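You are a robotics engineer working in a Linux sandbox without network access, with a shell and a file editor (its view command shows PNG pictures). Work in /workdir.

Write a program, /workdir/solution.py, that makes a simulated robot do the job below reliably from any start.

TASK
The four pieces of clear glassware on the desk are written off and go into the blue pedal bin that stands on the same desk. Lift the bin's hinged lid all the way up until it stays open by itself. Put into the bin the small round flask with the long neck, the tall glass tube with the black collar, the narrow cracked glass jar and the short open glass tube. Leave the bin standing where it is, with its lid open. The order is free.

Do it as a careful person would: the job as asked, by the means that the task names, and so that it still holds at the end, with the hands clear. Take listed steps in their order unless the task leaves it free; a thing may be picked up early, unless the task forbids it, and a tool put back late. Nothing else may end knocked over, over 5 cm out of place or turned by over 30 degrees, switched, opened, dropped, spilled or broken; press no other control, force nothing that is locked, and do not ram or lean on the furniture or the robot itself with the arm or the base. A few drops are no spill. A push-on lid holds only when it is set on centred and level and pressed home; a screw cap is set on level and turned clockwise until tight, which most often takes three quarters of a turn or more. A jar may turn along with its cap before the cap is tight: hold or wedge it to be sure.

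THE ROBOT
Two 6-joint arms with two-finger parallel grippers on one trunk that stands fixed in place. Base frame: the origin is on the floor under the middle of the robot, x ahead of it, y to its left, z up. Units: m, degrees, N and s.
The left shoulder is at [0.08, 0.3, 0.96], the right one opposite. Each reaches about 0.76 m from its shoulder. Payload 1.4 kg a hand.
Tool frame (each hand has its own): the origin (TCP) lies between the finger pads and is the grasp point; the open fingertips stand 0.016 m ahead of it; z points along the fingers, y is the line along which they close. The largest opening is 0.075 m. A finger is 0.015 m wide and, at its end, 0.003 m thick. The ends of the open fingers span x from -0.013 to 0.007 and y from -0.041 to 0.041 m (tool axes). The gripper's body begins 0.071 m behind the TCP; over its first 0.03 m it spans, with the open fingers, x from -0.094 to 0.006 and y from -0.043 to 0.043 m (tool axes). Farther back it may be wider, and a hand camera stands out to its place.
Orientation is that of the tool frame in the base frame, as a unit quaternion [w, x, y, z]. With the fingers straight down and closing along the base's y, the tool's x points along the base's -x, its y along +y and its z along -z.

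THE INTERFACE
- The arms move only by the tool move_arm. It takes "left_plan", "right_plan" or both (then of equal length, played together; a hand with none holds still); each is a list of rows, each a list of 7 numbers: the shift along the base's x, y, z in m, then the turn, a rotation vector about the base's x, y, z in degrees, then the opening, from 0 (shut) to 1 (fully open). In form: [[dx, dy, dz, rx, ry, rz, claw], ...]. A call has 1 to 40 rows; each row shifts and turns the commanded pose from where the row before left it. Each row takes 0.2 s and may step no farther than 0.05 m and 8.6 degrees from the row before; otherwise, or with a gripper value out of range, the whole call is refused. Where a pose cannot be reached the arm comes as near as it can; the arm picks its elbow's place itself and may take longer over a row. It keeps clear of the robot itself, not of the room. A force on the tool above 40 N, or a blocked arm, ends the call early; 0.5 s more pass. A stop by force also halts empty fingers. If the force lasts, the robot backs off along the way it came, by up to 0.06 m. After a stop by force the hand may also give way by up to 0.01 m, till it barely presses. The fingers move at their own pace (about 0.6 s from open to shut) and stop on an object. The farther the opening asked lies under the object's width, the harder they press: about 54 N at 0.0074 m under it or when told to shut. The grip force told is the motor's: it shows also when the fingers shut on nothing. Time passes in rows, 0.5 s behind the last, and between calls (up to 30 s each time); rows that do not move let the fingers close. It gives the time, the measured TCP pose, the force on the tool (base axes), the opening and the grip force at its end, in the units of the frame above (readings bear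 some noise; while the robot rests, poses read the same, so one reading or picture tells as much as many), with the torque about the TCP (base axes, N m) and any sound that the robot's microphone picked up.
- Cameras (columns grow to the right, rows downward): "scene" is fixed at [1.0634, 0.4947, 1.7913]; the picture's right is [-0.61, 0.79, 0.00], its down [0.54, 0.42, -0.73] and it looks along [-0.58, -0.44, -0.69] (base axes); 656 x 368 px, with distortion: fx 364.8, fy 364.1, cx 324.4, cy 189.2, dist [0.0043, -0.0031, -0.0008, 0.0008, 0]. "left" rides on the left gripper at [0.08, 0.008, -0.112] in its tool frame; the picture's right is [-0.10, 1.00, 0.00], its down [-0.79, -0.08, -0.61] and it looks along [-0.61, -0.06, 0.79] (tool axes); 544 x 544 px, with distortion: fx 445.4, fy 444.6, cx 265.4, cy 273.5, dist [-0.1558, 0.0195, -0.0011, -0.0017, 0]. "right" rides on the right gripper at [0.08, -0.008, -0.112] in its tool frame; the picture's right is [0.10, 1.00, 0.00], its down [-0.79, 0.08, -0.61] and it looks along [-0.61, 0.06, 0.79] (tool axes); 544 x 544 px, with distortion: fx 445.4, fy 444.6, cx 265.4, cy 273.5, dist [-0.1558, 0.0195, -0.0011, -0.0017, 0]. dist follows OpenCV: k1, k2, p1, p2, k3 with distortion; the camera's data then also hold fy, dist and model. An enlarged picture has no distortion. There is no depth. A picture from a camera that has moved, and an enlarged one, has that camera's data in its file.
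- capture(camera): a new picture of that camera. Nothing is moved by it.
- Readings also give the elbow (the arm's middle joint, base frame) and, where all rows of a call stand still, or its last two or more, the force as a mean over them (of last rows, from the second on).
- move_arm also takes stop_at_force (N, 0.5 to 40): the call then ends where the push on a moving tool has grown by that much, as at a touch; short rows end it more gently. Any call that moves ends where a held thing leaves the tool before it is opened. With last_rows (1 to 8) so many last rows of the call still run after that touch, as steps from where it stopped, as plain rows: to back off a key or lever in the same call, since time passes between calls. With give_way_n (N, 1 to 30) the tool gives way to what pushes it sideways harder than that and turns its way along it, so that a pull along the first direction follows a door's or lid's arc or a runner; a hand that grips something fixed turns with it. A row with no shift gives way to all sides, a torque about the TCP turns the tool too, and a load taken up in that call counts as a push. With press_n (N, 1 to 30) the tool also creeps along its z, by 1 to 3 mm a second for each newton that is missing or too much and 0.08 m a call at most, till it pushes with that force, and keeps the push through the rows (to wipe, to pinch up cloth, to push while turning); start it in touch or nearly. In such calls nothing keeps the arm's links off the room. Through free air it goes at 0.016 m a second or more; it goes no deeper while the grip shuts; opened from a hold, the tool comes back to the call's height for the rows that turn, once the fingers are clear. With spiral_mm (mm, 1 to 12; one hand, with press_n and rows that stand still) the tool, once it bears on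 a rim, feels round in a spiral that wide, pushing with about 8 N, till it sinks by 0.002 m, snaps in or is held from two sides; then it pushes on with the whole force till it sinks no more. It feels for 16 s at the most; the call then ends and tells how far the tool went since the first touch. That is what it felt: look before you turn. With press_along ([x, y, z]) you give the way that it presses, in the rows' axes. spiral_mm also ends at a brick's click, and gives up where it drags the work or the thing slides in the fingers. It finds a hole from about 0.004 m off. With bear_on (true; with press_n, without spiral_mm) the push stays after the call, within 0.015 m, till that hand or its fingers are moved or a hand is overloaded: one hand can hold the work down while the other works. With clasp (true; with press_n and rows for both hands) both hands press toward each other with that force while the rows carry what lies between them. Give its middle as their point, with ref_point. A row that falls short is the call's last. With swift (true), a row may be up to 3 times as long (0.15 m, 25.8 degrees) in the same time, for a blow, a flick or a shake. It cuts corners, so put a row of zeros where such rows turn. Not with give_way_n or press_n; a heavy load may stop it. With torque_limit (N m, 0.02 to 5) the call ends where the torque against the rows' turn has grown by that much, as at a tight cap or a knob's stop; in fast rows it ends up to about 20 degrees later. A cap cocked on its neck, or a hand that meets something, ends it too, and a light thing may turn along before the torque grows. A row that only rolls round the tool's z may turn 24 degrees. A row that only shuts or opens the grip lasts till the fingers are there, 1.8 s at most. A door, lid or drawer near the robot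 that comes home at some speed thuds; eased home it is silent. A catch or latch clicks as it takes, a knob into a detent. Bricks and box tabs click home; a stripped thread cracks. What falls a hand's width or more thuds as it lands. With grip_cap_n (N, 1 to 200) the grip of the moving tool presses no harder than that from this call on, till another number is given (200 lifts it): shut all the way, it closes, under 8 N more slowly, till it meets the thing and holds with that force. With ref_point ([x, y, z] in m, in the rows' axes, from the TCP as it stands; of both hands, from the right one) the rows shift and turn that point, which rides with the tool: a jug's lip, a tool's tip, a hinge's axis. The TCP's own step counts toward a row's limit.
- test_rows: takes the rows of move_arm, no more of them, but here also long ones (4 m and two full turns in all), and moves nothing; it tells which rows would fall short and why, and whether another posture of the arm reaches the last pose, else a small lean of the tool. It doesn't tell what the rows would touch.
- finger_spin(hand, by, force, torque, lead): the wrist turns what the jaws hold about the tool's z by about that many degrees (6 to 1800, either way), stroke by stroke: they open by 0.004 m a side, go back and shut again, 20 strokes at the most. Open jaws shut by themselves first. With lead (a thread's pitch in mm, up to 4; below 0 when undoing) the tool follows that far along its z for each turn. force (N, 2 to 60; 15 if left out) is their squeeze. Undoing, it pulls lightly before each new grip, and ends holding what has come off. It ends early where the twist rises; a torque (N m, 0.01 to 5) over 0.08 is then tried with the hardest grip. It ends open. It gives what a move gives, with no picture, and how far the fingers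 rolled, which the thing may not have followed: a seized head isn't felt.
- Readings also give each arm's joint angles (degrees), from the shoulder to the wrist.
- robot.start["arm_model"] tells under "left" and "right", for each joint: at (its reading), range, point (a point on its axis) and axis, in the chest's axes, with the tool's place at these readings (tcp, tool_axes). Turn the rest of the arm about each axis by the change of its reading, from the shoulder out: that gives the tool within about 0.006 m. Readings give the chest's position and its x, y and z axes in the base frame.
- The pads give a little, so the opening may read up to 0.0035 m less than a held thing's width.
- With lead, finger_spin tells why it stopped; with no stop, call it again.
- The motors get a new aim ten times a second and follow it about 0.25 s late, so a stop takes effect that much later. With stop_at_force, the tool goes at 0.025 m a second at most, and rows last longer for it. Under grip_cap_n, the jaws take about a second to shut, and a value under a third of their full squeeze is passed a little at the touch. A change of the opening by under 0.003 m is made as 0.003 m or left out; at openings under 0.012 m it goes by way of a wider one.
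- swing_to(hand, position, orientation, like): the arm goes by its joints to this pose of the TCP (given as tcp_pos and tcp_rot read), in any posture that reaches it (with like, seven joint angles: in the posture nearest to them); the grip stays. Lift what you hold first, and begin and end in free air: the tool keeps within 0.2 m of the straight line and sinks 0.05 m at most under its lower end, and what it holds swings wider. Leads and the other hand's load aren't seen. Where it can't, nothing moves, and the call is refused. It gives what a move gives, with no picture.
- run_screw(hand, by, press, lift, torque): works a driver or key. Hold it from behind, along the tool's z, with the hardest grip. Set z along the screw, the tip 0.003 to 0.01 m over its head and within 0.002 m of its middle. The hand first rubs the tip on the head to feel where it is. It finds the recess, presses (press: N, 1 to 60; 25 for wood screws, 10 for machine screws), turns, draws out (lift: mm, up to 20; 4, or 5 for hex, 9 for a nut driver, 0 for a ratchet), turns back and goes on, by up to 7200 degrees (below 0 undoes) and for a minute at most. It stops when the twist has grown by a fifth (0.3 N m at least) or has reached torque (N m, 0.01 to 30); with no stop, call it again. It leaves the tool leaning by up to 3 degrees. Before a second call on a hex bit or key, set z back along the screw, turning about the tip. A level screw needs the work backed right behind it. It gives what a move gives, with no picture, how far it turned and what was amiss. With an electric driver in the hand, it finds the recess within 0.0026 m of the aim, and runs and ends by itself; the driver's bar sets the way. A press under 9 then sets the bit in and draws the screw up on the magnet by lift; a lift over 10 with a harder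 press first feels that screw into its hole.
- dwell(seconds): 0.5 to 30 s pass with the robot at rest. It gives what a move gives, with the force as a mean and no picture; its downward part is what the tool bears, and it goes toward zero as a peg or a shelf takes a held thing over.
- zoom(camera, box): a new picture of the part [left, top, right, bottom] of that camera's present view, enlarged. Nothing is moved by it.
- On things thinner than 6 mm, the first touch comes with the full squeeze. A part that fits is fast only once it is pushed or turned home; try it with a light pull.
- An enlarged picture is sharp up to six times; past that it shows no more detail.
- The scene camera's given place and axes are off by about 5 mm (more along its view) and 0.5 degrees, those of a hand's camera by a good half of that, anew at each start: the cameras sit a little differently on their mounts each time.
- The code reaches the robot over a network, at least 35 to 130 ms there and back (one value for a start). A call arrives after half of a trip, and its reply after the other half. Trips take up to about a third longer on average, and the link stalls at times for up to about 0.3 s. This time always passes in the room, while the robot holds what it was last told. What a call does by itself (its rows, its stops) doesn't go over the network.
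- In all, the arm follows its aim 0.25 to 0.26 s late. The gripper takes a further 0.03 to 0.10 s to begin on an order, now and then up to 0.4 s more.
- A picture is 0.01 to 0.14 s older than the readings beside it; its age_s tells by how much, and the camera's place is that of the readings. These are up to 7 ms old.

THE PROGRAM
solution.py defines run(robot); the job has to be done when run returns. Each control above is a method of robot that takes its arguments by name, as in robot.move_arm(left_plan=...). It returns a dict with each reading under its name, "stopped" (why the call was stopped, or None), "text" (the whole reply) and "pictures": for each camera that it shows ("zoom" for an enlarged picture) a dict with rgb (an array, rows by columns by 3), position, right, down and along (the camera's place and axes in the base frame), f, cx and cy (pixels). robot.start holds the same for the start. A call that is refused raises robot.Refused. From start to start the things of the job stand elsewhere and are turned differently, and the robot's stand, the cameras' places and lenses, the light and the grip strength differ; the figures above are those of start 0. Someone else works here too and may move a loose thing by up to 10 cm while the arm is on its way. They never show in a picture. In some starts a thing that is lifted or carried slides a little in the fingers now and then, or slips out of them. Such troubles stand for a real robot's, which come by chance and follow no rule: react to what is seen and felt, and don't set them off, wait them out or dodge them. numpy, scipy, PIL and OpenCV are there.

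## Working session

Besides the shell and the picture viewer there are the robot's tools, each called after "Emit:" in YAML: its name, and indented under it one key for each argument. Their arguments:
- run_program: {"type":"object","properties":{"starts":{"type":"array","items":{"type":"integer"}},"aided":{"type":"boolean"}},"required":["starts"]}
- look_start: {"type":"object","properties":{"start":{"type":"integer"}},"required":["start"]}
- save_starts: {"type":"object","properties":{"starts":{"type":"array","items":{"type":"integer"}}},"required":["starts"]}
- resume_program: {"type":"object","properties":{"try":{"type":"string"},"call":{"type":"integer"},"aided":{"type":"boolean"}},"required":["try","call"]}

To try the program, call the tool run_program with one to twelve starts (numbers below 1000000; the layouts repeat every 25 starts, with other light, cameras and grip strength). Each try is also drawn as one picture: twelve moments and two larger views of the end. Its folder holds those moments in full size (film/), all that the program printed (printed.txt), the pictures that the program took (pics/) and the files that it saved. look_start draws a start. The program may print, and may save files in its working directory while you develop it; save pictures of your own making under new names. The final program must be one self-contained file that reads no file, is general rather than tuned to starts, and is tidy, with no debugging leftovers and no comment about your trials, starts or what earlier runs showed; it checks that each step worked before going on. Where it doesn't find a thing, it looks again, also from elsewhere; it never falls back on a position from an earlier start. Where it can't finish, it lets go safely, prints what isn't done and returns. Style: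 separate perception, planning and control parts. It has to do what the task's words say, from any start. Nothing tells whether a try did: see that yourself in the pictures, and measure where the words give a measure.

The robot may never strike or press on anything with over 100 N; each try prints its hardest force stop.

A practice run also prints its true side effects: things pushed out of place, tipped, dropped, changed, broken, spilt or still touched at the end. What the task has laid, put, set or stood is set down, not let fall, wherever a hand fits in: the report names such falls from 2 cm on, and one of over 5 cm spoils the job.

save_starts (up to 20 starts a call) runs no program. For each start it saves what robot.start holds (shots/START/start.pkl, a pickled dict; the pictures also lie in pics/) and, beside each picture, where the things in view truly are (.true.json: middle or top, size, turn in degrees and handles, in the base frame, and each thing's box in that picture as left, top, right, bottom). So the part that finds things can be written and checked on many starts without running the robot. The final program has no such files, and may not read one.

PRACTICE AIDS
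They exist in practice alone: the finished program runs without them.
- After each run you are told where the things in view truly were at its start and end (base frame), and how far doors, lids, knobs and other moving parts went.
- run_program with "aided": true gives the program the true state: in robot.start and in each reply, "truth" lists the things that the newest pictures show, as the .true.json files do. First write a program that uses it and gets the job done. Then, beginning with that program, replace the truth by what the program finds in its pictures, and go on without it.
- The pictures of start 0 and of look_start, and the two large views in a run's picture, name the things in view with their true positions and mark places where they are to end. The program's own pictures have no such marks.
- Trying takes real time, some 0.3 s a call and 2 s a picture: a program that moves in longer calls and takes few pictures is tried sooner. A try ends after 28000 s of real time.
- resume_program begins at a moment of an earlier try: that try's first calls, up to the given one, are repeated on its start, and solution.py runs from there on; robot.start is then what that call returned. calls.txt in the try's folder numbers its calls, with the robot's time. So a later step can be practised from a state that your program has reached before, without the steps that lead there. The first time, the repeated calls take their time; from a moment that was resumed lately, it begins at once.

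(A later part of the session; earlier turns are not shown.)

```bash
cd /workdir && cat dev/p3.py
```

```text
# ----------------------------------------------------------------------------
# Control: one arm
# ----------------------------------------------------------------------------

FREE_STEP, CARRY_STEP, NEAR_STEP, TOUCH_STEP = 0.044, 0.034, 0.018, 0.009       # metres a row
GRIP_FORCE = 30.0
LEAST_ELBOW = 20.0          # a straighter arm is beyond what the robot follows
DRAW_IN = np.array([0.0, -0.489, 1.0, -0.511, 0.0, 0.0])    # bends the elbow, with the wrist kept in line
SINK = np.array([0.0, 110.0, 0.0, -110.0, 0.0, 0.0])        # lowers the tool, per metre


class Arm:
    """Moves one arm through true postures, making up for its readings' errors and its friction."""

    def __init__(self, robot, hand, calibration):
        self.robot, self.hand, self.calibration = robot, hand, calibration
        self.reading = robot.start
        self.claw = min(self.opening / MAX_OPENING, 1.0)
        self.load = None
        self.trail = []             # postures passed since the last planned move through free air
        # By how much each joint trails its command: friction either way, and sag.
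        self.friction, self.sag = np.array([0.23, 0.52, 0.5, 0.45, 0.27, 0.3]), np.zeros(6)
        self.rest()

    def rest(self):
        """Take the pose that is read as the one commanded and wanted."""
        self.command = read_pose(self.reading, self.hand)
        self.goal = self.joints

    @property
    def read_joints(self):
        swing, shoulder, _, elbow, bend, side, roll = self.reading[self.hand + "_joint angles"]
        mirror = -1 if self.hand == "left" else 1
        return np.array([mirror * swing, shoulder, elbow, bend, mirror * (side - 90), mirror * roll])

    @property
    def joints(self):
        return self.read_joints + self.calibration.offsets(self.hand)

    @property
    def pose(self):
        return tool_pose(self.hand, self.joints)

    @property
    def lag(self):
        return joints_for(self.hand, *self.command) - self.read_joints - self.sag

    @property
    def miss(self):
        """From where the tool was last sent to where it has got."""
        return self.pose[0] - tool_pose(self.hand, self.goal)[0]

    @property
    def opening(self):
        return self.reading[self.hand + "_opening"]

    @property
    def body(self):
        return Body(self.hand, self.opening, self.load)

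    def send(self, rows, **options):
        for first in range(0, len(rows), 40):
            plan = [[*map(float, row), float(self.claw)] for row in rows[first:first + 40]]
            try:
                self.reading = self.robot.move_arm(**{self.hand + "_plan": plan}, **options)
            except self.robot.Refused as refusal:
                raise Failed(f"a move of the {self.hand} arm was refused: {refusal}") from refusal
            stopped = self.reading["stopped"]
            if stopped:
                self.rest()
            elif "out of reach" in self.reading["text"]:
                self.command = read_pose(self.reading, self.hand)
            if self.load and ("left the tool" in (stopped or "") or self.opening < self.load.kind.radius(1.0)):
                piece, self.load = self.load.moved(*self.pose), None
                raise Slipped(piece)
            if stopped:
                raise Failed(f"the {self.hand} arm stopped: {stopped}")

    def run_through(self, aims, step):
        """Command these joint readings one after the other at `step` a row, easing in and out."""
        places, turns = tool_pose(self.hand, aims + np.maximum(LEAST_ELBOW - aims[:, 2:3], 0) * DRAW_IN)
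        places = np.vstack([self.command[0], places])
        turns = Rotation.from_matrix(np.concatenate([self.command[1][None], turns]))
        swings = (turns[1:] * turns[:-1].inv()).as_rotvec(degrees=True)
        rows = np.maximum(norm(np.diff(places, axis=0)) / step, norm(swings) / (190 * step))
        progress = np.concatenate([[0], np.cumsum(rows + 1e-6)])
        count = int(progress[-1]) + 3
        pace = np.minimum(np.minimum(np.arange(count), np.arange(count)[::-1]) + 1, 3)
        marks = np.concatenate([[0], np.cumsum(pace) / pace.sum()]) * progress[-1]
        places = np.column_stack([np.interp(marks, progress, column) for column in places.T])
        turns = Slerp(progress, turns)(np.minimum(marks, progress[-1]))
        self.command = places[-1], turns[-1].as_matrix()
        self.send(np.hstack([np.diff(places, axis=0),
                             (turns[1:] * turns[:-1].inv()).as_rotvec(degrees=True)]))

    def follow(self, path, step):
        """Pass through these postures, leading each joint by what it trails in its direction."""
        self.trail += [self.goal, *path[:-1]]
        leads = [self.lag]
        for move in np.diff(path, axis=0, prepend=[self.joints]):
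            leads.append(np.clip(leads[-1] + 3 * move, -self.friction, self.friction))
        self.goal = path[-1]
        self.run_through(path - self.calibration.offsets(self.hand) + leads[1:] + self.sag, step)
        if norm(self.miss) < 0.01:
            surplus = 0.2 * np.clip(self.lag - leads[-1], -0.5, 0.5)
            self.sag = self.sag + surplus
            self.friction = np.clip(self.friction + surplus * leads[-1] / self.friction, 0.1, 1.2)

    def travel(self, world, goal):
        """Go to a posture by a planned path."""
        if np.abs(goal - self.joints).max() < 2.0:
            return
        try:
            self.follow(plan_path(world, self.body, self.joints, goal)[1:], CARRY_STEP if self.load else FREE_STEP)
        finally:
            self.trail = []
        if norm(self.miss) > 0.03:
            self.rest()
            raise Failed(f"the {self.hand} arm did not arrive")

    def slide(self, tcp, axes=None, step=NEAR_STEP):
        """Go straight to a pose."""
        start, turn = self.pose
        turns = Rotation.from_matrix([turn, turn if axes is None else axes])
        share = np.linspace(0, 1, int(norm(tcp - start) / 0.008) + 2)[1:]
        self.follow(joints_for(self.hand, start + np.outer(share, tcp - start),
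                               Slerp([0, 1], turns)(share).as_matrix()), step)

    def retrace(self):
        """Back out to where the last planned move ended."""
        if self.trail:
            trail = np.array(self.trail)
            here = norm(tool_pose(self.hand, trail)[0] - self.pose[0]).argmin()
            try:
                self.follow(trail[here::-1], TOUCH_STEP)
            finally:
                self.trail = list(trail[:here + 1]) if self.reading["stopped"] else []

    def level(self, q=None):
        """The height of the load's lowest point, now or in these postures."""
        return lowest_point(self.body, self.joints if q is None else q)[1]

    def lower(self, path, level):
        """Take the load down this path and on to this level, or till something holds the hand up."""
        stages = [path[first:first + 3] for first in range(0, len(path), 3)]
        for stage in stages + [path[-1:] + sunk * SINK for sunk in (0.004, 0.008, 0.012, 0.016)]:
            if self.level() < level or self.miss[2] > 0.013:
                return
            self.follow(stage, TOUCH_STEP)

    def let_go(self):
        """Take the push off the load and open the fingers a little."""
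        if self.miss[2] > 0.005:
            self.follow(self.goal[None] - (self.miss[2] - 0.003) * SINK, TOUCH_STEP)
        width, opening, self.load = self.opening, released(self.body).opening, None
        self.set_opening(width + 0.005, rows=2)
        self.set_opening(opening, rows=2)

    def set_opening(self, opening, rows=6):
        self.claw = float(np.clip(opening / MAX_OPENING, 0, 1))
        self.send(np.zeros((rows, 6)), grip_cap_n=GRIP_FORCE)
```

```bash
cd /workdir && cat dev/p4.py
```

```text
# ----------------------------------------------------------------------------
# Control: the job
# ----------------------------------------------------------------------------

LID_OPEN = 87.0             # least angle of a lid that is all the way up, as the cameras show it
LEAST_OVERHANG = -0.004     # of a piece that is safe to carry


class Job:
    def __init__(self, robot):
        self.eyes = Eyes(robot)
        self.arms = {hand: Arm(robot, hand, self.eyes.calibration) for hand in HANDS}
        self.pieces = {}            # those known to be on the desk, by kind
        self.binned = {}            # how far each of the others had to fall in the bin
        self.origin = None          # where the piece in hand was taken
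        self.knows_mouth = set()    # the hands that have measured the bin's mouth

    @property
    def missing(self):
        carried = [arm.load.kind for arm in self.arms.values() if arm.load]
        return [kind for kind in KINDS if kind not in [*self.pieces, *self.binned, *carried]]

    def world(self, arm, cautious=False):
        idle = self.arms[other_hand(arm.hand)]
        unseen = max([kind.length for kind in self.missing if cautious], default=0.0)
        return World(self.eyes.bin, tuple(self.pieces.values()), arm_rods(idle.body, idle.joints), unseen)

    def park(self, arm):
        arm.retrace()
        arm.travel(self.world(arm), PARKED)

    def point_camera(self, arm, target, distance, dip, turn=0.0, roll=0.0):
        world = self.world(arm, cautious=True)
        yaw = bearing(arm.hand, target) + turn
        arm.travel(world, plan_view(world, arm.body, target, distance, yaw, dip, roll))

    def watch_bin(self):
        if self.eyes.watch_bin() > 0.012:
            self.knows_mouth.clear()

    def watch_lid(self, *other_views):
        self.watch_bin()
        self.eyes.watch_lid(*other_views)

    # Finding things

    def calibrate(self, arm):
        """Look at the bin with the wrist in different postures."""
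        sightings = 0
        for turn, dip, roll in ((0, 10, 0), (25, 25, 70), (-20, 25, -70), (15, 5, -35), (-15, 15, 35)):
            if sightings < 3:
                with suppress(Failed):
                    self.point_camera(arm, self.eyes.bin.foot + 0.3 * UP, 0.36, dip, turn, roll)
                    sightings += self.eyes.sight_bin(arm) is not None
        self.park(arm)

    def measure_mouth(self, arm):
        """Look into the open bin in postures like those in which the hand goes down."""
        for roll in (45, -45, -100, 100):
            with suppress(Failed):
                self.point_camera(arm, self.eyes.bin.foot + BIN_HEIGHT * UP, 0.25, 70, roll=roll)
                if self.eyes.sight_bin(arm, MOUTH_EDGE):
                    self.knows_mouth.add(arm.hand)
                    return self.peek(arm)
        self.calibrate(arm)
        raise Failed(f"the {arm.hand} camera does not show the bin's mouth")

    def peek(self, arm):
        """See what lies in the bin."""
        with suppress(Failed):
            arm.travel(self.world(arm), plan_peek(self.world(arm), arm.body))
            self.eyes.look_into_bin(arm)

    def take_in(self, view, candidates):
        known = [(piece, 5.0) for piece in self.pieces.values()]
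        self.pieces = distinct(view.place, known + candidates, LEAST_SCORE)

    def search(self):
        """Find the missing pieces: with the scene camera first, then with the hands' cameras."""
        for lying in (False, True):
            if self.missing:
                self.take_in(self.eyes.scene, self.eyes.scan(self.missing, lying))
        for x, y in ((0.03, 0.24), (0.1, 0.38), (-0.06, 0.36), (0.17, 0.17)):
            for arm in self.arms.values():
                if self.missing:
                    target = self.eyes.bin.foot + [x, y * np.sign(arm_base(arm.hand)[1]), 0.05]
                    with suppress(Failed):
                        self.point_camera(arm, target, 0.42, 45, turn=-20 * np.sign(target[1] - self.eyes.bin.foot[1]))
                        self.search_view(self.eyes.hand_view(arm), target, 0.25)
                    self.park(arm)

    def search_view(self, view, middle, reach):
        for lying in (False, True):
            self.take_in(view, self.eyes.find_on_desk(view, self.missing, middle, (reach, reach), lying))

    # The lid

    def push_lid(self, arm, bite):
        """One stroke of the lid, with the fingertips `bite` nearer the bin than planned."""
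        arm.set_opening(0.0)
        stroke = plan_lid_stroke(self.world(arm), arm.hand)
        if stroke is None:
            raise Failed(f"the {arm.hand} hand does not reach the lid")
        arm.travel(self.world(arm), joints_for(arm.hand, *stroke.ready_pose(self.eyes.bin, 0.06)))
        for away in (0.025, -bite):
            arm.slide(*stroke.ready_pose(self.eyes.bin, away), TOUCH_STEP)
        if norm(arm.miss) > 0.003:
            arm.slide(*stroke.ready_pose(self.eyes.bin, -bite), TOUCH_STEP)
        bin_ = self.eyes.bin
        for angles in (np.linspace(0, 30, 16), np.linspace(30, LID_STOP + 2, 33)):
            arm.follow(joints_for(arm.hand, *stroke.pose(bin_, angles)), TOUCH_STEP)
            self.watch_lid()
            if self.eyes.lid < 15:
                raise Failed("the lid did not rise")
        arm.slide(arm.pose[0] + bin_.to_base(np.array([-0.03, -0.06, 0.0])) - bin_.foot)
        arm.trail = []

    def check_lid(self, arm):
        """Measure the lid's angle with the scene camera and, along the hinge, with the hand's."""
        self.point_camera(arm, self.eyes.bin.to_base(HINGE + 0.08 * UP), 0.45, 0)
        self.watch_lid(self.eyes.hand_view(arm))

    def open_lid(self):
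        for attempt in range(4):
            if self.eyes.lid >= LID_OPEN:
                return
            strokes = [plan_lid_stroke(self.world(arm), arm.hand) for arm in self.arms.values()]
            strokes = sorted(filter(None, strokes), key=lambda stroke: stroke.cost)
            if not strokes:
                break
            arm = self.arms[strokes[-1 if attempt == 3 else 0].hand]
            try:
                self.push_lid(arm, 0.002 * attempt)
                self.check_lid(arm)
            except Failed as trouble:
                print("Trouble:", trouble)
                arm.retrace()
                self.calibrate(arm)
                self.watch_lid()
            self.park(arm)
        if self.eyes.lid < LID_OPEN:
            raise Failed("the lid does not open")

    # The pieces

    def inspect(self, arm, kind):
        """Measure a piece from near by; if it is not in its place, look round for it."""
        piece = self.pieces[kind]
        self.point_camera(arm, piece.middle, 0.3, 30 if piece.upright else 55)
        view = self.eyes.hand_view(arm)
        alike = [other for other in KINDS if other.radius(0.0) == kind.radius(0.0) and other not in self.binned]
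        seen = self.eyes.resting_piece(view, [replace(piece, kind=other) for other in alike], (0.01, 0.01, 0.003))
        del self.pieces[kind]
        if seen is None:
            self.search_view(view, piece.middle, 0.15)
            raise Failed(f"the {kind.name} is not where it was")
        if seen.kind in self.pieces:
            self.pieces[kind] = replace(self.pieces[seen.kind], kind=kind)
        self.pieces[seen.kind] = seen
        if seen.kind is not kind:
            raise Failed(f"the {seen.kind.name} was taken for the {kind.name}")

    def track(self, arm, kind, spread):
        piece = self.eyes.resting_piece(self.eyes.hand_view(arm), [self.pieces[kind]], spread)
        if piece is None:
            raise Failed(f"the {arm.hand} camera has lost the {kind.name}")
        self.pieces[kind] = piece
        return piece

    def pick(self, arm, kind, hold):
        """Take a piece off the desk, steering by the hand's camera."""
        arm.set_opening(MAX_OPENING)
        self.inspect(arm, kind)
        grasp = plan_grasp(self.world(arm), arm.hand, self.pieces[kind], hold)
        if grasp is None:
            raise Failed(f"the {kind.name} cannot be taken as planned")
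        arm.travel(self.world(arm), joints_for(arm.hand, *grasp.pose(self.pieces[kind], STAND_OFF)))
        arm.slide(*grasp.pose(self.track(arm, kind, (0.007, 0.007, 0.004)), 0.025))
        for attempt in range(5):
            tcp, axes = grasp.pose(self.track(arm, kind, (0.004, 0.004, 0.003)))
            if norm(tcp - arm.pose[0]) < 0.0025 + 0.0008 * attempt:
                break
            arm.slide(tcp, axes, TOUCH_STEP)
        load = held(self.pieces[kind], *arm.pose)
        arm.set_opening(0.0)
        if abs(arm.opening - hold.body(arm.hand, kind).opening) > 0.006:
            arm.set_opening(MAX_OPENING)
            raise Failed(f"the fingers missed the {kind.name}")
        arm.load = load.moved(np.array([0.0, -load.middle[1], 0.0]))
        self.origin = self.pieces.pop(kind)
        arm.slide(arm.pose[0] + LIFT * UP)
        arm.trail = []
        self.check_load(arm)
        if overhang_of(arm.load) < LEAST_OVERHANG and self.origin.upright:
            self.stand(arm, self.origin)
            raise Failed(f"the {kind.name} has slid to the fingers' ends")

    def check_load(self, arm):
        """Measure how the piece sits in the hand."""
        arm.load = self.eyes.held_piece(arm) or arm.load

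    def stand(self, arm, spot):
        """Stand the hand's piece on the desk."""
        world, kind = self.world(arm), spot.kind
        grasp = plan_placing(world, arm.body, spot)
        if grasp is None:
            raise Failed(f"no place to stand the {kind.name}")
        tcp, axes = grasp
        arm.travel(world, joints_for(arm.hand, tcp + LIFT * UP, axes))
        self.check_load(arm)
        tcp, axes = plan_placing(world, arm.body, spot) or grasp
        arm.lower(joints_for(arm.hand, tcp + np.outer([0.025, 0.015, 0.004], UP), axes), world.desk - 0.002)
        piece = arm.load.moved(*arm.pose)
        arm.let_go()
        self.pieces[kind] = Piece(kind, np.array([*piece.foot[:2], world.desk]))
        arm.set_opening(MAX_OPENING)
        arm.slide(arm.pose[0] - STAND_OFF * arm.pose[1][:, 2])
        arm.trail = []

    def set_in(self, arm):
        """Take the hand's piece down into the bin and let go of it there."""
        kind = arm.load.kind
        arm.travel(self.world(arm), plan_descent(self.eyes.bin, arm.body)[1][0])
        self.watch_bin()
        if arm.hand not in self.knows_mouth:
            raise Failed("the bin has been moved")
        self.check_load(arm)
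        landing, path = plan_descent(self.eyes.bin, arm.body)
        levels = arm.level(path)
        clear = max(np.sum(levels > landing.bin.floor[2] + STANDING_HEIGHT), 2)
        arm.travel(self.world(arm), path[0])
        arm.follow(path[1:clear], NEAR_STEP)
        arm.lower(path[clear:], landing.stop_level(levels[-1]))
        fall, end = landing.fall(arm.body, arm.joints), lowest_point(arm.body, arm.joints)[0]
        if not landing.takes(fall):
            raise Failed(f"the {kind.name} has stopped {1000 * fall:.0f} mm from where it was to stand")
        arm.let_go()
        self.binned[kind] = max(fall, 0.0)
        self.eyes.expect_in_bin(Piece(kind, np.array([*end[:2], landing.level - DROOP])))

    def deliver(self, arm):
        """Set the hand's piece down in the bin and look in; failing that, stand it on the desk again."""
        for _ in range(2):
            if arm.load and arm.hand in self.knows_mouth:
                self.attempt(self.set_in, arm)
                arm.retrace()
        if arm.load:
            self.put_back(arm)
        self.watch_bin()
        self.peek(arm)

    def put_back(self, arm):
        """Stand the hand's piece where it was taken, or on a free spot near by."""
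        origin = Piece(arm.load.kind, np.array([*self.origin.middle[:2], self.eyes.bin.foot[2]]))
        spots = sorted(free_spots(self.world(arm), origin), key=lambda pair: pair[1])
        for spot in [origin, *(spot for spot, _ in spots)]:
            if arm.load and plan_placing(self.world(arm), arm.body, spot):
                self.stand(arm, spot)

    def move_one(self):
        """Take one piece into the bin, or to a place from which it can go in."""
        arm = next((arm for arm in self.arms.values() if arm.load), None)
        if arm:
            return self.deliver(arm)
        self.watch_lid()
        self.open_lid()
        self.search()
        route = next_route({hand: self.world(arm) for hand, arm in self.arms.items()})
        if route is None:
            self.pieces.clear()
            raise Failed("no piece is found within reach")
        arm = self.arms[route.grasp.hand]
        if route.spot is None and arm.hand not in self.knows_mouth:
            self.measure_mouth(arm)
        self.pick(arm, route.kind, route.grasp.hold)
        if route.spot:
            self.stand(arm, route.spot)
        else:
            self.deliver(arm)

    # The whole job

    def prepare(self):
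        for arm in self.arms.values():
            if self.eyes.scene is None:
                arm.follow(np.linspace(arm.joints, PARKED, 30), FREE_STEP)
                arm.trail = []
            else:
                self.park(arm)
        self.watch_lid()
        self.take_in(self.eyes.scene, self.eyes.scan(self.missing, lying=False))
        for arm in self.arms.values():
            self.calibrate(arm)
        self.search()

    def attempt(self, step, *arguments):
        """Run a step, and tell whether it worked."""
        try:
            step(*arguments)
            return True
        except Failed as trouble:
            print("Trouble:", trouble)
            if isinstance(trouble, Slipped) and self.eyes.bin.covers(trouble.piece.middle):
                piece, floor = trouble.piece, self.eyes.bin.floor[2]
                self.binned[piece.kind] = min(piece.foot[2], piece.mouth[2]) - floor
                self.eyes.expect_in_bin(Piece(piece.kind, np.array([*piece.middle[:2], floor])))
            return False

    def run(self):
        if not any(self.attempt(self.prepare) for _ in range(3)):
            return print("Not done: the bin was not found, and nothing was touched.")
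        failures = 0
        for _ in range(20):
            if len(self.binned) < len(KINDS) and failures < 8:
                failures += not self.attempt(self.move_one)
                for arm in self.arms.values():
                    self.attempt(self.park, arm)
        for arm in self.arms.values():
            if arm.load:
                self.attempt(self.put_back, arm)
            self.attempt(self.park, arm)
        self.attempt(self.watch_lid)
        self.attempt(self.open_lid)
        self.report()

    def report(self):
        for kind in KINDS:
            if kind in self.binned:
                print(f"The {kind.name} is in the bin, let go from {1000 * self.binned[kind]:.0f} mm.")
            else:
                print(f"Not done: the {kind.name} is not in the bin.")
        print("The lid stands open." if self.eyes.lid >= LID_OPEN else "Not done: the lid is not all the way up.")


def run(robot):
    Job(robot).run()
```

```bash
cd /workdir && sed -n 200,460p dev/p2.py
```

```text
        return np.minimum.reduce([bin_gap(points, self.bin), self.fixed_gap(points)]
                                 + [piece_gap(points, piece) for piece in self.pieces])

    def gap(self, points):
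        return np.minimum.reduce([self.things_gap(points), self.desk_gap(points),
                                  lid_gap(points, self.bin, self.bin.lid)])


def arm_rods(body, q):
    """Coarse rods (start, end, radius) round an arm, without its load."""
    (shoulder, _), (elbow, fore), (wrist, link), (tcp, axes) = link_frames(body.hand, q)
    rods = [(shoulder, elbow, 0.055), (elbow + fore @ [-0.04, 0.0, 0.0], wrist, 0.055),
            (wrist, wrist + link @ [-0.05, 0.0, 0.074], 0.045)]
    for start, end, radius in (((0.0, 0.0, 0.0), (-0.035, 0.0, -0.055), body.opening / 2 + 0.014),
                               ((-0.07, 0.0, -0.085), (-0.018, 0.0, -0.085), 0.048),
                               ((-0.044, 0.0, -0.11), (-0.044, 0.0, -0.19), 0.04),
                               ((0.0, 0.0, -0.124), (0.085, 0.0, -0.118), 0.02)):
        rods.append((tcp + axes @ start, tcp + axes @ end, radius))
    return tuple(rods)


def self_gap(body, q, centres, radii):
    """Distance from the tool and its load to the arm's own foot and upper arm."""
    (shoulder, _), (elbow, _), _, _ = link_frames(body.hand, q)
    count = len(body.tool_balls())
    gaps = rod_gap(centres[..., :count, :], shoulder[..., None, :], elbow[..., None, :], 0.045)
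    return (gaps - radii[:count]).min(-1)


def clearance(world, body, q):
    centres, radii = body.balls(q)
    return np.minimum((world.gap(centres) - radii).min(-1), self_gap(body, q, centres, radii))


def lack(value, wanted):
    """Squared shortfall, in centimetres."""
    return (100 * np.maximum(wanted - value, 0)) ** 2


# ----------------------------------------------------------------------------
# Planning: free moves, views and the lid's arc
# ----------------------------------------------------------------------------

ROOMY, TIGHT = 0.05, 0.02   # wanted and least clearance of a free move
CAMERA_PLACE = np.array([0.08, 0.0, -0.112])
CAMERA_DIP = 20.0           # from the fingers to the clear part of the picture


def plan_path(world, body, start, goal):
    """A smooth joint path that keeps clear, and keeps a load over the desk where it can."""
    ends = clearance(world, body, np.array([start, goal]))
    least = min(TIGHT, ends.min() - 0.004)
    allowed = overreach(np.array([start, goal])).max() + 2.0

    def paths(bends, count):
        t = np.linspace(0, 1, count)[:, None]
        waves = np.sin(np.pi * t * [1, 2, 3])
        return start + t * (goal - start) + waves @ bends.reshape(-1, 3, 6)

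    def cost(bends):
        q = paths(bends, 22)
        tcp, axes = tool_pose(body.hand, q)
        steps = norm(np.diff(tcp, axis=1)) + 0.002 * norm(np.diff(q, axis=1))
        from_start = np.pad(np.cumsum(steps, axis=1), ((0, 0), (1, 0)))
        wanted = np.minimum(ROOMY, np.minimum(ends[0] + 0.3 * from_start,
                                              ends[1] + 0.3 * (from_start[:, -1:] - from_start)))
        trouble = lack(clearance(world, body, q), wanted) + 0.3 * overreach(q) ** 2
        if body.load is not None:
            load_x = (tcp + axes @ body.load.middle)[..., 0]
            trouble += 0.03 * lack(load_x, min(load_x[0, 0], load_x[0, -1]))
        return 60 * (steps ** 2).sum(1) + 2 * trouble.mean(1) + trouble.max(1)

    found = []
    for scale in (0.5, 1.0, 1.5):
        spread = scale * np.outer([1.0, 0.4, 0.2], [15, 20, 25, 25, 15, 10]).ravel()
        bends, value = minimise(cost, np.zeros(18), spread, size=72, rounds=16, first=200)
        path = paths(bends, 120)[0]
        gap = clearance(world, body, path).min()
        if gap >= least and overreach(path).max() <= allowed:
            found.append((value, path))
            if gap >= min(0.8 * ROOMY, ends.min() - 0.004):
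                break
    if not found:
        raise Failed(f"no clear path for the {body.hand} arm")
    return min(found, key=lambda pair: pair[0])[1]


def plan_view(world, body, target, distance, yaw, dip, roll=0.0):
    """A posture whose hand camera has `target` in clear view, from about this direction."""
    def postures(p):
        sight = attitude(p[:, 0], p[:, 1], p[:, 3])
        axes = sight @ turn_about(1, CAMERA_DIP)
        camera = target - p[:, 2:3] * sight[..., 2]
        return joints_for(body.hand, camera - axes @ CAMERA_PLACE, axes), camera

    def cost(p):
        q, camera = postures(p)
        line = np.linspace(camera, target, 9, axis=1)[:, :6]
        hidden = np.minimum(bin_gap(line, world.bin), lid_gap(line, world.bin, world.bin.lid))
        return (lack(clearance(world, body, q), ROOMY + 0.015) + overreach(q, 8) ** 2
                + lack(hidden.min(1), 0.03) + (np.square((p - wish) / tolerance)).sum(1))

    wish, tolerance = np.array([yaw, dip, distance, roll]), np.array([20, 12, 0.04, 15])
    best, _ = minimise(cost, wish, tolerance, first=400)
    q = postures(best[None])[0][0]
    if overreach(q) > 0 or clearance(world, body, q) < 0.035:
        raise Failed(f"no place from which the {body.hand} hand can look")
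    return q


def plan_peek(world, body):
    """A posture whose hand camera stands over the open bin and looks at its floor."""
    def cost(q):
        tcp, axes = tool_pose(body.hand, q)
        line = world.bin.floor - tcp - axes @ CAMERA_PLACE
        sight = apply(np.swapaxes(axes @ turn_about(1, -CAMERA_DIP - 2), -1, -2), unit(line))
        return (lack(clearance(world, body, q), 0.04) + overreach(q, 3) ** 2
                + lack(MOUTH_RADIUS - norm(line[:, :2]), 0.03) / 2 + lack(line[:, 2], -0.5)
                + np.square((sight - UP) / [0.05, 0.16, 0.1]).sum(1))

    seeds = [[bearing(body.hand, world.bin.foot), 35, 45, 70, 0, roll] for roll in (-100, 100)]
    q, _ = min((minimise(cost, seed, [5, 8, 10, 8, 15, 10], first=400) for seed in seeds),
               key=lambda pair: pair[1])
    if overreach(q) > 0 or clearance(world, body, q) < 0.022:
        raise Failed(f"the {body.hand} camera does not get over the bin")
    return q


@dataclass(frozen=True, eq=False)
class LidStroke:
    """Shut fingertips go under the lid's tab and push the lid round its hinge."""
    hand: str
    shape: np.ndarray       # yaw, pitch and roll at the start, halfway and the end; last contact
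    cost: float = 0.0

    def pose(self, bin_, angle):
        tcp, axes = stroke_poses(self.shape[None], bin_, np.atleast_1d(angle).astype(float))
        return (tcp[0], axes[0]) if np.ndim(angle) else (tcp[0, 0], axes[0, 0])

    def ready_pose(self, bin_, away):
        tcp, axes = ready_poses(self.shape[None], bin_, away)
        return tcp[0], axes[0]


def stroke_poses(shapes, bin_, angles):
    t = np.clip(angles / LID_STOP, 0, 1)[:, None]
    blend = np.hstack([(1 - t) * (1 - 2 * t), 4 * t * (1 - t), t * (2 * t - 1)])
    yaw, pitch, roll = np.moveaxis(blend @ shapes[:, :9].reshape(-1, 3, 3), -1, 0)
    axes = attitude(yaw + bin_.heading, pitch, roll)
    along = np.interp(angles, [5, 20], [2 * BIN_RADIUS + 0.004, 2 * BIN_RADIUS - 0.012])
    slide = np.interp(angles, [25, 85], [0.0, 1.0])
    contact = stack(slide * shapes[:, 9:10], -(along + slide * (shapes[:, 10:11] - along)), -0.008)
    return bin_.to_base(lid_to_bin(contact, angles)) - axes @ FINGERTIP, axes


def ready_poses(shapes, bin_, away):
    """Below the tab and `away` from the bin's wall."""
    tcp, axes = stroke_poses(shapes, bin_, np.zeros(1))
    return tcp[:, 0] + bin_.to_base(np.array([0.0, -away, -0.025])) - bin_.foot, axes[:, 0]


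def plan_lid_stroke(world, hand):
    bin_, body = world.bin, Body(hand, 0.0)
    angles = np.array([0, 0, 0, 12, 25, 40, 55, 70, 82, LID_STOP + 2.0])
    wish = np.array([35, -5, 90, 35, -15, 45, 45, -20, 0, -0.01, 0.235])
    tolerance = np.array([20, 12, 15, 25, 20, 30, 25, 20, 30, 0.04, 0.04])

    def measures(shapes):
        tcp, axes = stroke_poses(shapes, bin_, angles)
        tcp[:, 0], tcp[:, 1] = (ready_poses(shapes, bin_, away)[0] for away in (0.06, 0.0))
        q = joints_for(hand, tcp, axes)
        centres, radii = body.balls(q)
        lid = lid_gap(centres, bin_, angles[:, None]) - radii
        rest = np.minimum(world.things_gap(centres), world.desk_gap(centres)) - radii
        gaps = np.minimum(lid, rest)
        fingers = gaps[..., TIP_BALLS:2 * len(FINGER_BALLS)].min((1, 2))
        palm = np.minimum(gaps[..., 2 * len(FINGER_BALLS):].min(2),
                          self_gap(body, q, centres, radii)).min(1)
        return q, fingers, palm

    def cost(shapes):
        q, fingers, palm = measures(shapes)
        on_lid = LID_RADIUS - np.hypot(shapes[:, 9], shapes[:, 10] - LID_RADIUS)
        return (2 * lack(fingers, 0.012) + lack(palm, 0.04) + 4 * lack(on_lid, 0.018)
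                + overreach(q, 10).max(1) ** 2 / 10 + np.square((shapes - wish) / tolerance).sum(1))

    best, value = minimise(cost, wish, tolerance, size=120, rounds=25, first=600)
    q, fingers, palm = measures(best[None])
    if overreach(q).max() > 0 or fingers[0] < -0.007 or palm[0] < 0.015:
        return None
    return LidStroke(hand, best, value)


# ----------------------------------------------------------------------------
# Planning: grasps, the way down into the bin, and the routes that join them
# ----------------------------------------------------------------------------

PAD = np.array([-0.002, 0.0, 0.007])        # middle of the fingertips' pads
STAND_OFF = 0.06
LIFT = 0.035
LEAST_GAP, WANTED_GAP = 0.0015, 0.012       # between the arm and the bin on the way down
LEAST_PLAY = 0.009          # of the hand across the bin, in which it would jam
FLARE = 0.6                 # of the funnel over the bin's mouth
SHORT_FALL, LONGEST_FALL = 0.035, 0.047     # wanted and allowed where the hand does not reach the floor
DROOP = 0.005               # by which a stretched arm hangs lower than it is reckoned to
STANDING_HEIGHT = 0.19      # what stands on the bin's floor ends below this
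LONGEST_SPAN = 0.66         # from an arm's foot to the middle of a bin that it serves
STAGING_COST, FAIR_COST = 7.0, 30.0


@dataclass(frozen=True)
class Hold:
    """How a piece sits between the fingertips."""
    slant: float            # of its free end from the fingers' direction, towards the camera
    overhang: float = 0.007     # of its held end beyond the pads' middle
    by_foot: bool = False

    def load(self, kind):
        free = turn_about(1, self.slant)[:, 2]
        end = PAD - self.overhang * free
        return Piece(kind, end, free) if self.by_foot else Piece(kind, end + kind.length * free, -free)

    def body(self, hand, kind):
        height = self.overhang if self.by_foot else kind.length - self.overhang
        return Body(hand, 2 * kind.radius(height), self.load(kind))


def overhang_of(load):
    """How far a piece in the tool frame reaches beyond the pads' middle with its held end."""
    height = (PAD - load.foot) @ load.axis
    return min(height, load.kind.length - height)


def frame_round(axis):
    """Axes whose z is `axis`."""
    across = unit(np.cross([0.3, 0.9, 0.3], axis))
    return np.stack([across, np.cross(axis, across), axis], -1)


def grasp_pose(load, middle, axis, spin):
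    """Tool poses, spun about a piece with this middle and axis, that hold it as `load`."""
    axes = frame_round(axis) @ turn_about(2, spin) @ frame_round(load.axis).T
    return middle - axes @ load.middle, axes


def held(piece, tcp, axes):
    """The piece in the frame of a tool at this pose."""
    return piece.moved(-axes.T @ tcp, axes.T)


@dataclass(frozen=True, eq=False)
class Grasp:
    hand: str
    hold: Hold
    axes: np.ndarray
    cost: float

    def pose(self, piece, back=0.0):
        """The tool's pose for the piece as last seen, drawn `back` along the fingers."""
        load = self.hold.load(piece.kind)
        axes = Rotation.from_rotvec(np.cross(self.axes @ load.axis, piece.axis)).as_matrix() @ self.axes
```

```bash
cd /workdir && cat dev/p1b.py; cat dev/x.py; cat dev/ed.py; cat dev/mv.py; cat dev/seq.py; cat dev/load.py
```

```text
# ----------------------------------------------------------------------------
# Perception: the robot's cameras
# ----------------------------------------------------------------------------

LEAST_SCORE, SURE_SCORE = 0.5, 0.85     # of a piece that shows, and of one that is beyond doubt


def read_pose(reading, hand):
    w, x, y, z = reading[hand + "_tcp_rot"]
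    return np.array(reading[hand + "_tcp_pos"]), Rotation.from_quat([x, y, z, w]).as_matrix()


class Eyes:
    """Takes pictures, and keeps the estimate of the bin and of the cameras' errors."""

    def __init__(self, robot):
        self.robot = robot
        start = robot.start
        self.mounts = {hand: mount_error(View(start["pictures"][hand]), *read_pose(start, hand),
                                         start[hand + "_opening"]) for hand in HANDS}
        self.calibration = Calibration()
        self.scene = None           # the latest picture of the scene camera
        self.scene_foot = None      # the bin's foot as that camera places it
        self.heading = self.lid = 0.0
        self.contents = {}          # the pieces in the bin by kind, measured from its foot

    @property
    def bin(self):
        foot = self.calibration.foot
        return Bin(foot, self.heading, self.lid, tuple(piece.moved(foot) for piece in self.contents.values()))

    def take(self, camera):
        return View(self.robot.capture(camera=camera)["pictures"][camera])

    def watch_bin(self):
        """Follow the bin in the scene camera; gives how far it has moved."""
        view = self.take("scene")
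        foot, score = fit_bin_foot(view, DESK_Z)
        if score < 0.15:
            raise Failed("the scene camera does not show the bin")
        moved = 0.0 if self.scene_foot is None else norm(foot - self.scene_foot)
        if self.scene_foot is None:
            self.calibration.place_bin(foot, 0.012)
            self.scene_foot = foot
        elif moved > 0.0025:
            self.calibration.place_bin(self.bin.foot + foot - self.scene_foot, 0.001 + 0.05 * moved)
            self.scene_foot = foot
        view.move(self.bin.foot - foot)
        self.scene = view
        return moved

    def watch_lid(self, *other_views):
        """Measure the lid in the latest scene picture and these others."""
        seen, score = fit_lid([self.scene, *other_views], self.bin)
        if score > 0.2:
            self.heading, self.lid = seen.heading, seen.lid

    def raw_view(self, arm):
        """The hand camera's picture, placed by the arm's readings, with an empty hand masked out."""
        view, (tcp, axes) = self.take(arm.hand), read_pose(arm.reading, arm.hand)
        view.move(axes @ self.mounts[arm.hand])
        balls = arm.body.tool_balls()[:2 * len(FINGER_BALLS)]
        for finger in () if arm.load else (balls[0::2], balls[1::2]):
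            view.hide(tcp + finger[:, :3] @ axes.T, finger[:, 3] - 0.002)
        view.hidden[int(0.76 * len(view.hidden)):] = 1
        return view

    def corrected(self, view, arm):
        view.move(*reading_error(arm.hand, arm.read_joints, self.calibration.offsets(arm.hand)))
        return view

    def hand_view(self, arm):
        return self.corrected(self.raw_view(arm), arm)

    def sight_bin(self, arm, edge=BODY_EDGE):
        """Refine the calibration from this hand's view of the bin; gives the view, or None."""
        view = self.raw_view(arm)
        if self.calibration.observe(view, arm.hand, arm.read_joints, edge):
            return self.corrected(view, arm)
        return None

    def expect_in_bin(self, piece):
        self.contents[piece.kind] = piece.moved(-self.bin.foot)

    def look_into_bin(self, arm):
        """Find the bin's contents with this hand's camera; one that does not show keeps its place."""
        view = self.sight_bin(arm, MOUTH_EDGE) or self.hand_view(arm)
        bin_, candidates = self.bin, []
        for piece in bin_.contents:
            found = [fit_resting(view, piece, (0.008, 0.008, 0.002), 2.0 if piece.upright else 6.0)]
            for lying in (False, True):
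                if max(score for _, score in found) < SURE_SCORE:
                    found += find_pieces(view, [piece.kind], bin_.covers, bin_.floor, (0.1, 0.1), lying)
            candidates += [(seen, score + 0.2 * np.exp(-norm(seen.middle - piece.middle) / 0.03))
                           for seen, score in found]
        for piece in distinct(view.place, candidates, LEAST_SCORE).values():
            self.expect_in_bin(piece)

    @staticmethod
    def resting_piece(view, guesses, spread):
        """The guess that this view bears out best, in its true place; None if it shows none of them."""
        seen, score = max((fit_resting(view, piece, spread, 1.2 if piece.upright else 6.0) for piece in guesses),
                          key=lambda fit: fit[1])
        return seen if score > 0.8 * LEAST_SCORE else None

    def held_piece(self, arm):
        """How the hand's piece sits now, in the tool frame; None if the picture does not tell."""
        view, (tcp, axes) = self.hand_view(arm), arm.pose
        piece, fits = arm.load.moved(tcp, axes), []
        outward = piece.axis * np.sign((piece.middle - tcp) @ piece.axis)
        for slid in (0.0, 0.012, 0.024, 0.036, -0.012):
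            seen, score = fit_held(view, piece.moved(slid * outward), tcp, axes)
            if overhang_of(held(seen, tcp, axes)) > -0.012:
                fits.append((seen, score - 4 * norm(seen.middle - piece.middle)))
                if score > SURE_SCORE:
                    break
        seen, score = max(fits, key=lambda fit: fit[1], default=(None, 0.0))
        return held(seen, tcp, axes) if score > LEAST_SCORE else None

    def find_on_desk(self, view, kinds, middle, reach, lying):
        """Scored candidates for these pieces round a place on the desk."""
        bin_ = self.bin
        found = find_pieces(view, kinds, lambda places: ~bin_.covers(places),
                            np.array([*middle[:2], bin_.foot[2]]), reach, lying)
        return [(piece, score - 0.2 * lying) for piece, score in found]

    def scan(self, kinds, lying):
        """Candidates for these pieces from enlarged scene pictures of the desk round the bin."""
        found, reach = [], np.array([0.2, 0.13, 0.0])
        for y in (-0.36, -0.12, 0.12, 0.36):
            middle = self.bin.foot + [0.05, y, 0.0]
            view = self.overview(middle - reach - 0.03 * UP, middle + reach + 0.17 * UP)
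            found += self.find_on_desk(view, kinds, middle, reach[:2], lying)
        return found

    def overview(self, low, high):
        """The scene camera's picture, enlarged round the box between two corners."""
        corners = stack(*np.meshgrid(*zip(low, high))).reshape(-1, 3)
        pixels = np.clip(self.scene.project(corners), 0, self.scene.rgb.shape[1::-1])
        box = [int(edge) for edge in (*pixels.min(0), *pixels.max(0))]
        if min(box[2] - box[0], box[3] - box[1]) < 20:
            return self.scene
        view = View(self.robot.zoom(camera="scene", box=box)["pictures"]["zoom"])
        view.move(self.bin.foot - self.scene_foot)
        return view


import pickle,time as _t
np.set_printoptions(precision=3,suppress=True,linewidth=170)
NAMES={FLASK:'volumetric flask',TALL_TUBE:'viscometer tube',JAR:'cracked jar',SHORT_TUBE:'corrosion tube'}
LOG=[];TR={};G={};TM={};MOVES=[]
def mm(v): return (np.asarray(v)*1000).round().astype(int).tolist()
def keep(tag,v,**kw):
    LOG.append(dict(tag=tag,view={**v.__dict__,'channels':{},'rgb':cv2.imencode('.jpg',v.rgb.astype(np.uint8),[1,96])[1]},**kw))
class Spy:
    def __init__(s,r): s.r=r;s.start=r.start;s.n=0;s.Refused=r.Refused
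    def __getattr__(s,k):
        def f(**kw):
            t0=_t.time();o=getattr(s.r,k)(**kw);s.n+=1;TM[k]=TM.get(k,0)+_t.time()-t0;G['T']=o.get('time_s',G.get('T'))
            for t in o.get('truth') or (): TR[t['name']]=t
            if o.get('heard'): print('   heard',o['heard'],'call',s.n)
            if 'out of reach' in o.get('text',''): print('   OUT OF REACH call',s.n)
            if o.get('stopped'): print('   STOP',o['stopped'][:90],'call',s.n)
            return o
        return f
def wrap(cls,name,after=None,before=None):
    f=getattr(cls,name)
    def g(self,*a,**k):
        if before: before(self,*a,**k)
        r=f(self,*a,**k)
        if after: after(self,r,*a,**k)
        return r
    setattr(cls,name,g)
def true_mid(kind):
    t=TR.get(NAMES[kind]);return np.array(t['centre']) if t else np.full(3,0.)
_fp=fit_piece;QUIET=[0]
def fit_piece(view,guess,shifts,tilts,pivot):
    seen,score=_fp(view,guess,shifts,tilts,pivot)
    if not QUIET[0]:
        keep('fit',view,guess=(guess.kind.name,guess.foot,guess.axis),fit=(seen.foot,seen.axis),score=score);L=guess.kind.length
        print('   fit#%d'%(len(LOG)-1),guess.kind.name[:5],'sc %.2f'%score,'moved',mm(seen.at(L)-guess.at(L)),'tilt %.1f'%np.degrees(norm(seen.axis-guess.axis)),'err',mm(seen.middle-true_mid(guess.kind)) if TR else '')
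    return seen,score
_fs=find_pieces
def find_pieces(*a):
    q=QUIET[0];QUIET[0]=1;r=_fs(*a);QUIET[0]=q;return r
def _li(s,arm,f=Eyes.look_into_bin):
    QUIET[0]=1;_hv=s.corrected;vs=[]
    s.corrected=lambda v,a:(vs.append(_hv(v,a)),vs[-1])[1]
    try: f(s,arm)
    finally: del s.corrected;QUIET[0]=0
    keep('peek',vs[-1],foot=s.bin.foot,contents=[(p.kind.name,p.foot,p.axis) for p in s.bin.contents])
    print('   peek#%d'%(len(LOG)-1),[(p.kind.name[:2],mm(p.foot-s.bin.floor),int(np.degrees(np.arccos(min(p.axis[2],1)))),mm(p.middle-true_mid(p.kind)) if TR else '') for p in s.bin.contents])
Eyes.look_into_bin=_li
wrap(Calibration,'observe',lambda s,r,v,hand,q,edge:print('   bin',hand[0],edge.channel,r,s.offsets(hand).round(1),mm(s.foot)))
wrap(Eyes,'watch_bin',lambda s,r:r>.0025 and print('   BIN moved %.1f'%(r*1e3),mm(TR['broken glass bin']['centre'][:2]) if TR else ''))
wrap(Job,'take_in',lambda s,r,v,c:print('   found',[(p.kind.name[:2],round(float(x),2)) for p,x in sorted(c,key=lambda p:-p[1])[:6]],'missing',[k.name[:2] for k in s.missing]))
def _snap():
    j=G['job'];e=j.eyes
    pk=lambda p:p and (p.kind.name,p.foot,p.axis)
    LOG.append(dict(tag='state',call=G['spy'].n,mounts=e.mounts,mean=e.calibration.mean,cov=e.calibration.covariance,scene_foot=e.scene_foot,heading=e.heading,lid=e.lid,pieces=[pk(p) for p in j.pieces.values()],binned={k.name:h for k,h in j.binned.items()},contents=[pk(p) for p in e.contents.values()],knows=set(j.knows_mouth),arms={h:(a.command,a.goal,a.friction,a.sag,a.claw) for h,a in j.arms.items()}))
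_nr=next_route
def next_route(w):
    r=_nr(w)
    if r: _snap();print('ROUTE',r.kind.name,r.grasp.hand,r.grasp.hold.slant,r.grasp.hold.overhang,r.spot and r.spot.foot,'call',G['spy'].n,'T %.0f'%G['T'])
    return r
wrap(Eyes,'watch_lid',lambda s,r,*a:print('   watch lid %.0f head %.0f'%(s.lid,s.heading)))
wrap(Job,'push_lid',before=lambda s,arm,b:print('LID',arm.hand,'call',G['spy'].n,'T %.0f'%G['T']))
wrap(Arm,'slide',lambda s,r,tcp,*a,**k:print('      slide err',mm(s.miss)))
wrap(Arm,'run_through',lambda s,r,aims,step:MOVES.append(dict(hand=s.hand,call=G['spy'].n,aims=aims[[0,len(aims)//2,max(len(aims)-3,0),max(len(aims)-2,0),-1]],read=s.read_joints,goal=s.goal,joints=s.joints,step=step,load=s.load is not None,force=s.reading[s.hand+'_force'])))
wrap(Arm,'set_opening',lambda s,r,o,**k:o==0 and print('   shut',s.opening,s.reading[s.hand+'_grasp_force']))
wrap(Job,'check_load',lambda s,r,arm:print('   load open %.1f'%(arm.opening*1e3),'over %.0f'%(overhang_of(arm.load)*1e3),'slant %.0f'%np.degrees(np.arctan2(-arm.load.axis[0],-arm.load.axis[2]))))
def _low(s,r,path,level):
    j=G['job'];b=j.eyes.bin;g=funnel_gaps(b,released(s.body),s.joints);k=np.argsort(g)[:3];kind=s.load.kind;site=lowest_point(s.body,s.joints)[0]-b.foot;inb=b.covers(site+b.foot);floor=b.floor[2]+DROOP if inb else b.foot[2]
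    if TR: s.robot.capture(camera=s.hand)
    print('   LOW',kind.name[:5],'h %d plan %d'%((s.level()-floor)*1e3,(s.level(path[-1])-floor)*1e3),'miss',mm(s.miss),*(('gap',k,mm(g[k]),'site',mm(site[:2]),'q',s.joints.round()) if inb else ()),'F',s.reading[s.hand+'_force'],'err',mm(s.load.moved(*s.pose).middle-true_mid(kind)) if TR else '','tilt %.0f'%np.degrees(np.arccos(abs((s.pose[1]@s.load.axis)[2]))),'call',G['spy'].n)
wrap(Arm,'lower',_low)
def run(robot):
    G['t0']=_t.time();G['spy']=Spy(robot);G['job']=Job(G['spy'])
    try: G['job'].run()
    finally: pickle.dump(LOG,open('log.pkl','wb'));pickle.dump(MOVES,open('moves.pkl','wb'));print('calls',G['spy'].n,{k:round(v) for k,v in TM.items()},'T %.0f'%G['T'],'cpu %.0f'%_t.process_time(),'t %.0f'%(_t.time()-G['t0']))
def sub(path, pairs):
    s=open(path).read()
    for a,b in pairs:
        assert s.count(a)==1,(path,a[:60],s.count(a))
        s=s.replace(a,b)
    open(path,'w').write(s)
def between(path,a,b):
    s=open(path).read();i=s.index(a);return s[i:s.index(b,i)]
exec(open('/workdir/dev/load.py').read())
M=pickle.load(open(f'/workdir/runs/{sys.argv[1]}/moves.pkl','rb'));a,b=map(int,sys.argv[2:4])
np.set_printoptions(precision=1)
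for m in M:
    if a<=m['call']<=b:
        miss=(tool_pose(m['hand'],m['joints'])[0]-tool_pose(m['hand'],m['goal'])[0])*1e3
        print(m['call'],m['hand'][0],'L' if m['load'] else ' ','%.3f'%m['step'],'q',m['joints'].round(),'lag',m['aims'][-1]-m['read'],'miss',miss.round(),'F',np.array(m['force']).round())
exec(open('/workdir/dev/load.py').read())
def show(L,body,path):
    q=path[-1];g=funnel_gaps(replace(L.bin,contents=()),released(body),np.linspace(path[:-1],path[1:],3).reshape(-1,6)).min(0);s=(lowest_point(body,q)[0]-L.bin.foot)*1e3
    cen,rad=released(body).balls(path);gp=min([(piece_gap(cen,p)-rad).min() for p in L.bin.contents if p is not L.support],default=.099)
    G=funnel_gaps(L.bin,released(body),path);pl=(G[:,43]+G[:,:43].min(1)).min()
    return 'play %2.0f '%(pl*1e3)+'%sh%2.0f t%2.0f g%2.0f/%2.0f/%2.0f q2 %2.0f r%4.0f..%4.0f (%3.0f %3.0f)'%('ON ' if L.support else '',L.fall(body,q)*1e3,np.degrees(np.arcsin(norm(load_axis(body,q)[:2]))),g[:53].min()*1e3,g[53:].min()*1e3,gp*1e3,path[:,2].min(),path[0,5],q[5],*s[:2])
for s in map(int,sys.argv[1:]):
    b,ps=layout(s);b=replace(b,lid=94);ps={p.kind:p for p in ps};t0=time.time();out=[]
    for _ in range(9):
        if not ps: break
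        r=next_route({h:world_of(b,tuple(ps.values()),h) for h in HANDS})
        if r is None: out.append('   NONE');break
        tag='%s %s %2.0f/%2.0f c%2.0f '%(r.kind.name[:2],r.grasp.hand[0],r.grasp.hold.slant,r.grasp.hold.overhang*1e3,r.cost)
        if r.spot: ps[r.kind]=r.spot;out.append('   '+tag+'stage');continue
        body=r.grasp.hold.body(r.grasp.hand,r.kind)
        try: L,path=plan_descent(b,body)
        except Failed as e: out.append('   '+tag+str(e));break
        out.append('   '+tag+show(L,body,path));del ps[r.kind]
        b=replace(b,contents=b.contents+(Piece(r.kind,np.array([*lowest_point(body,path[-1])[0][:2],L.level-DROOP])),))
    print(s,b.foot[:2].round(2),'%.0fs'%(time.time()-t0));print('\n'.join(out),flush=True)
import pickle,glob,sys,time,json
exec(open('/workdir/dev/p0.py').read()+open('/workdir/dev/p1.py').read()+open('/workdir/dev/p1b.py').read()+open('/workdir/dev/p2.py').read())
np.set_printoptions(precision=3,suppress=True,linewidth=170)
NAMES={'volumetric flask':FLASK,'viscometer tube':TALL_TUBE,'cracked jar':JAR,'corrosion tube':SHORT_TUBE}
def load(run):
    D=pickle.load(open(f'/workdir/runs/{run}/data.pkl','rb'))
    for e in D['log']: e['pic']['rgb']=cv2.imdecode(e['pic']['rgb'],1)
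    T=D['truth'];D['bin']=Bin(np.array([*T['broken glass bin']['centre'][:2],DESK_Z]))
    D['pieces']=[Piece(k,np.array([*T[n]['centre'][:2],DESK_Z])) for n,k in NAMES.items() if n in T]
    return D
def montage(ims,cols,path,w=None):
    if w: ims=[cv2.resize(i,(w,int(i.shape[0]*w/i.shape[1])),interpolation=cv2.INTER_AREA) for i in ims]
    H=max(i.shape[0] for i in ims);W=max(i.shape[1] for i in ims);M=np.zeros((H*-(-len(ims)//cols),W*cols,3),np.uint8)
    for k,i in enumerate(ims): M[k//cols*H:k//cols*H+i.shape[0],k%cols*W:k%cols*W+i.shape[1]]=i if i.ndim==3 else i[...,None]
    cv2.imwrite(path,M)
def bgr(e): return np.ascontiguousarray(e['pic']['rgb'][...,::-1])
def pose_of(r,h):
    w,x,y,z=r[h+'_tcp_rot'];return np.array(r[h+'_tcp_pos']),Rotation.from_quat([x,y,z,w]).as_matrix()
def hand_view(e,opening=None):
    v=View(e['pic']);h=e['cam'];tcp,R=pose_of(e['reading'],h);balls=Body(h,e['reading'][h+'_opening']).tool_balls()[:2*len(FINGER_BALLS)]
    for k in(0,1): v.hide(tcp+balls[k::2,:3]@R.T,balls[k::2,3])
    return v,joints_for(h,tcp,R)
def mounts(s):
    S=pickle.load(open(f'/workdir/shots/{s}/start.pkl','rb'));return {h:mount_error(View(S['pictures'][h]),*pose_of(S,h),S[h+'_opening']) for h in HANDS}
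def hand_view(e,M):
    v=View(e['pic']);h=e['cam'];tcp,R=pose_of(e['reading'],h);v.move(R@M[h]);balls=Body(h,e['reading'][h+'_opening']).tool_balls()[:2*len(FINGER_BALLS)]
    for k in(0,1): v.hide(tcp+balls[k::2,:3]@R.T,balls[k::2,3])
    v.hidden[410:]=1
    return v,joints_for(h,tcp,R)
def calibrated(s):
    D=load(f'015_start{s}');c=Calibration();c.place_bin(D['bin'].foot,.0003);M=mounts(s)
    for e in D['log']:
        if e['tag']=='bin':
            v,q=hand_view(e,M);c.observe(v,e["cam"],q,BODY_EDGE)
    for e in D['log']:
        if e['cam'] in HANDS:
            v,q=hand_view(e,M);v.move(*reading_error(e['cam'],q,c.offsets(e['cam'])));e['view']=v
    return D
def layout(s):
    t=json.load(open(f'/workdir/shots/{s}/pics/000_scene.true.json'))['things']
    b=[x for x in t if x['name']=='broken glass bin'][0]
    return Bin(np.array([*b['centre'][:2],DESK_Z])),tuple(Piece(NAMES[x['name']],np.array([*x['centre'][:2],DESK_Z])) for x in t if x['name'] in NAMES)
def world_of(b,ps,h): return World(b,ps,arm_rods(Body(other_hand(h)),PARKED))
def views(run):
    L=pickle.load(open(f'/workdir/runs/{run}/log.pkl','rb'))
    for e in L:
        if 'view' in e:
            v=View.__new__(View);v.__dict__=e['view']
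            if v.rgb.ndim<3: v.rgb=cv2.imdecode(v.rgb,1)
            v.rgb=v.rgb.astype(np.float32);e['view']=v
    return L
def dots(im,v,P,col=(0,0,255),r=1,S=1):
    for u in v.project(P): cv2.circle(im,tuple(((u+.5)*S-.5).round().astype(int).tolist()),r,col,-1)
def img(v): return np.ascontiguousarray(v.rgb[...,::-1].astype(np.uint8))
```

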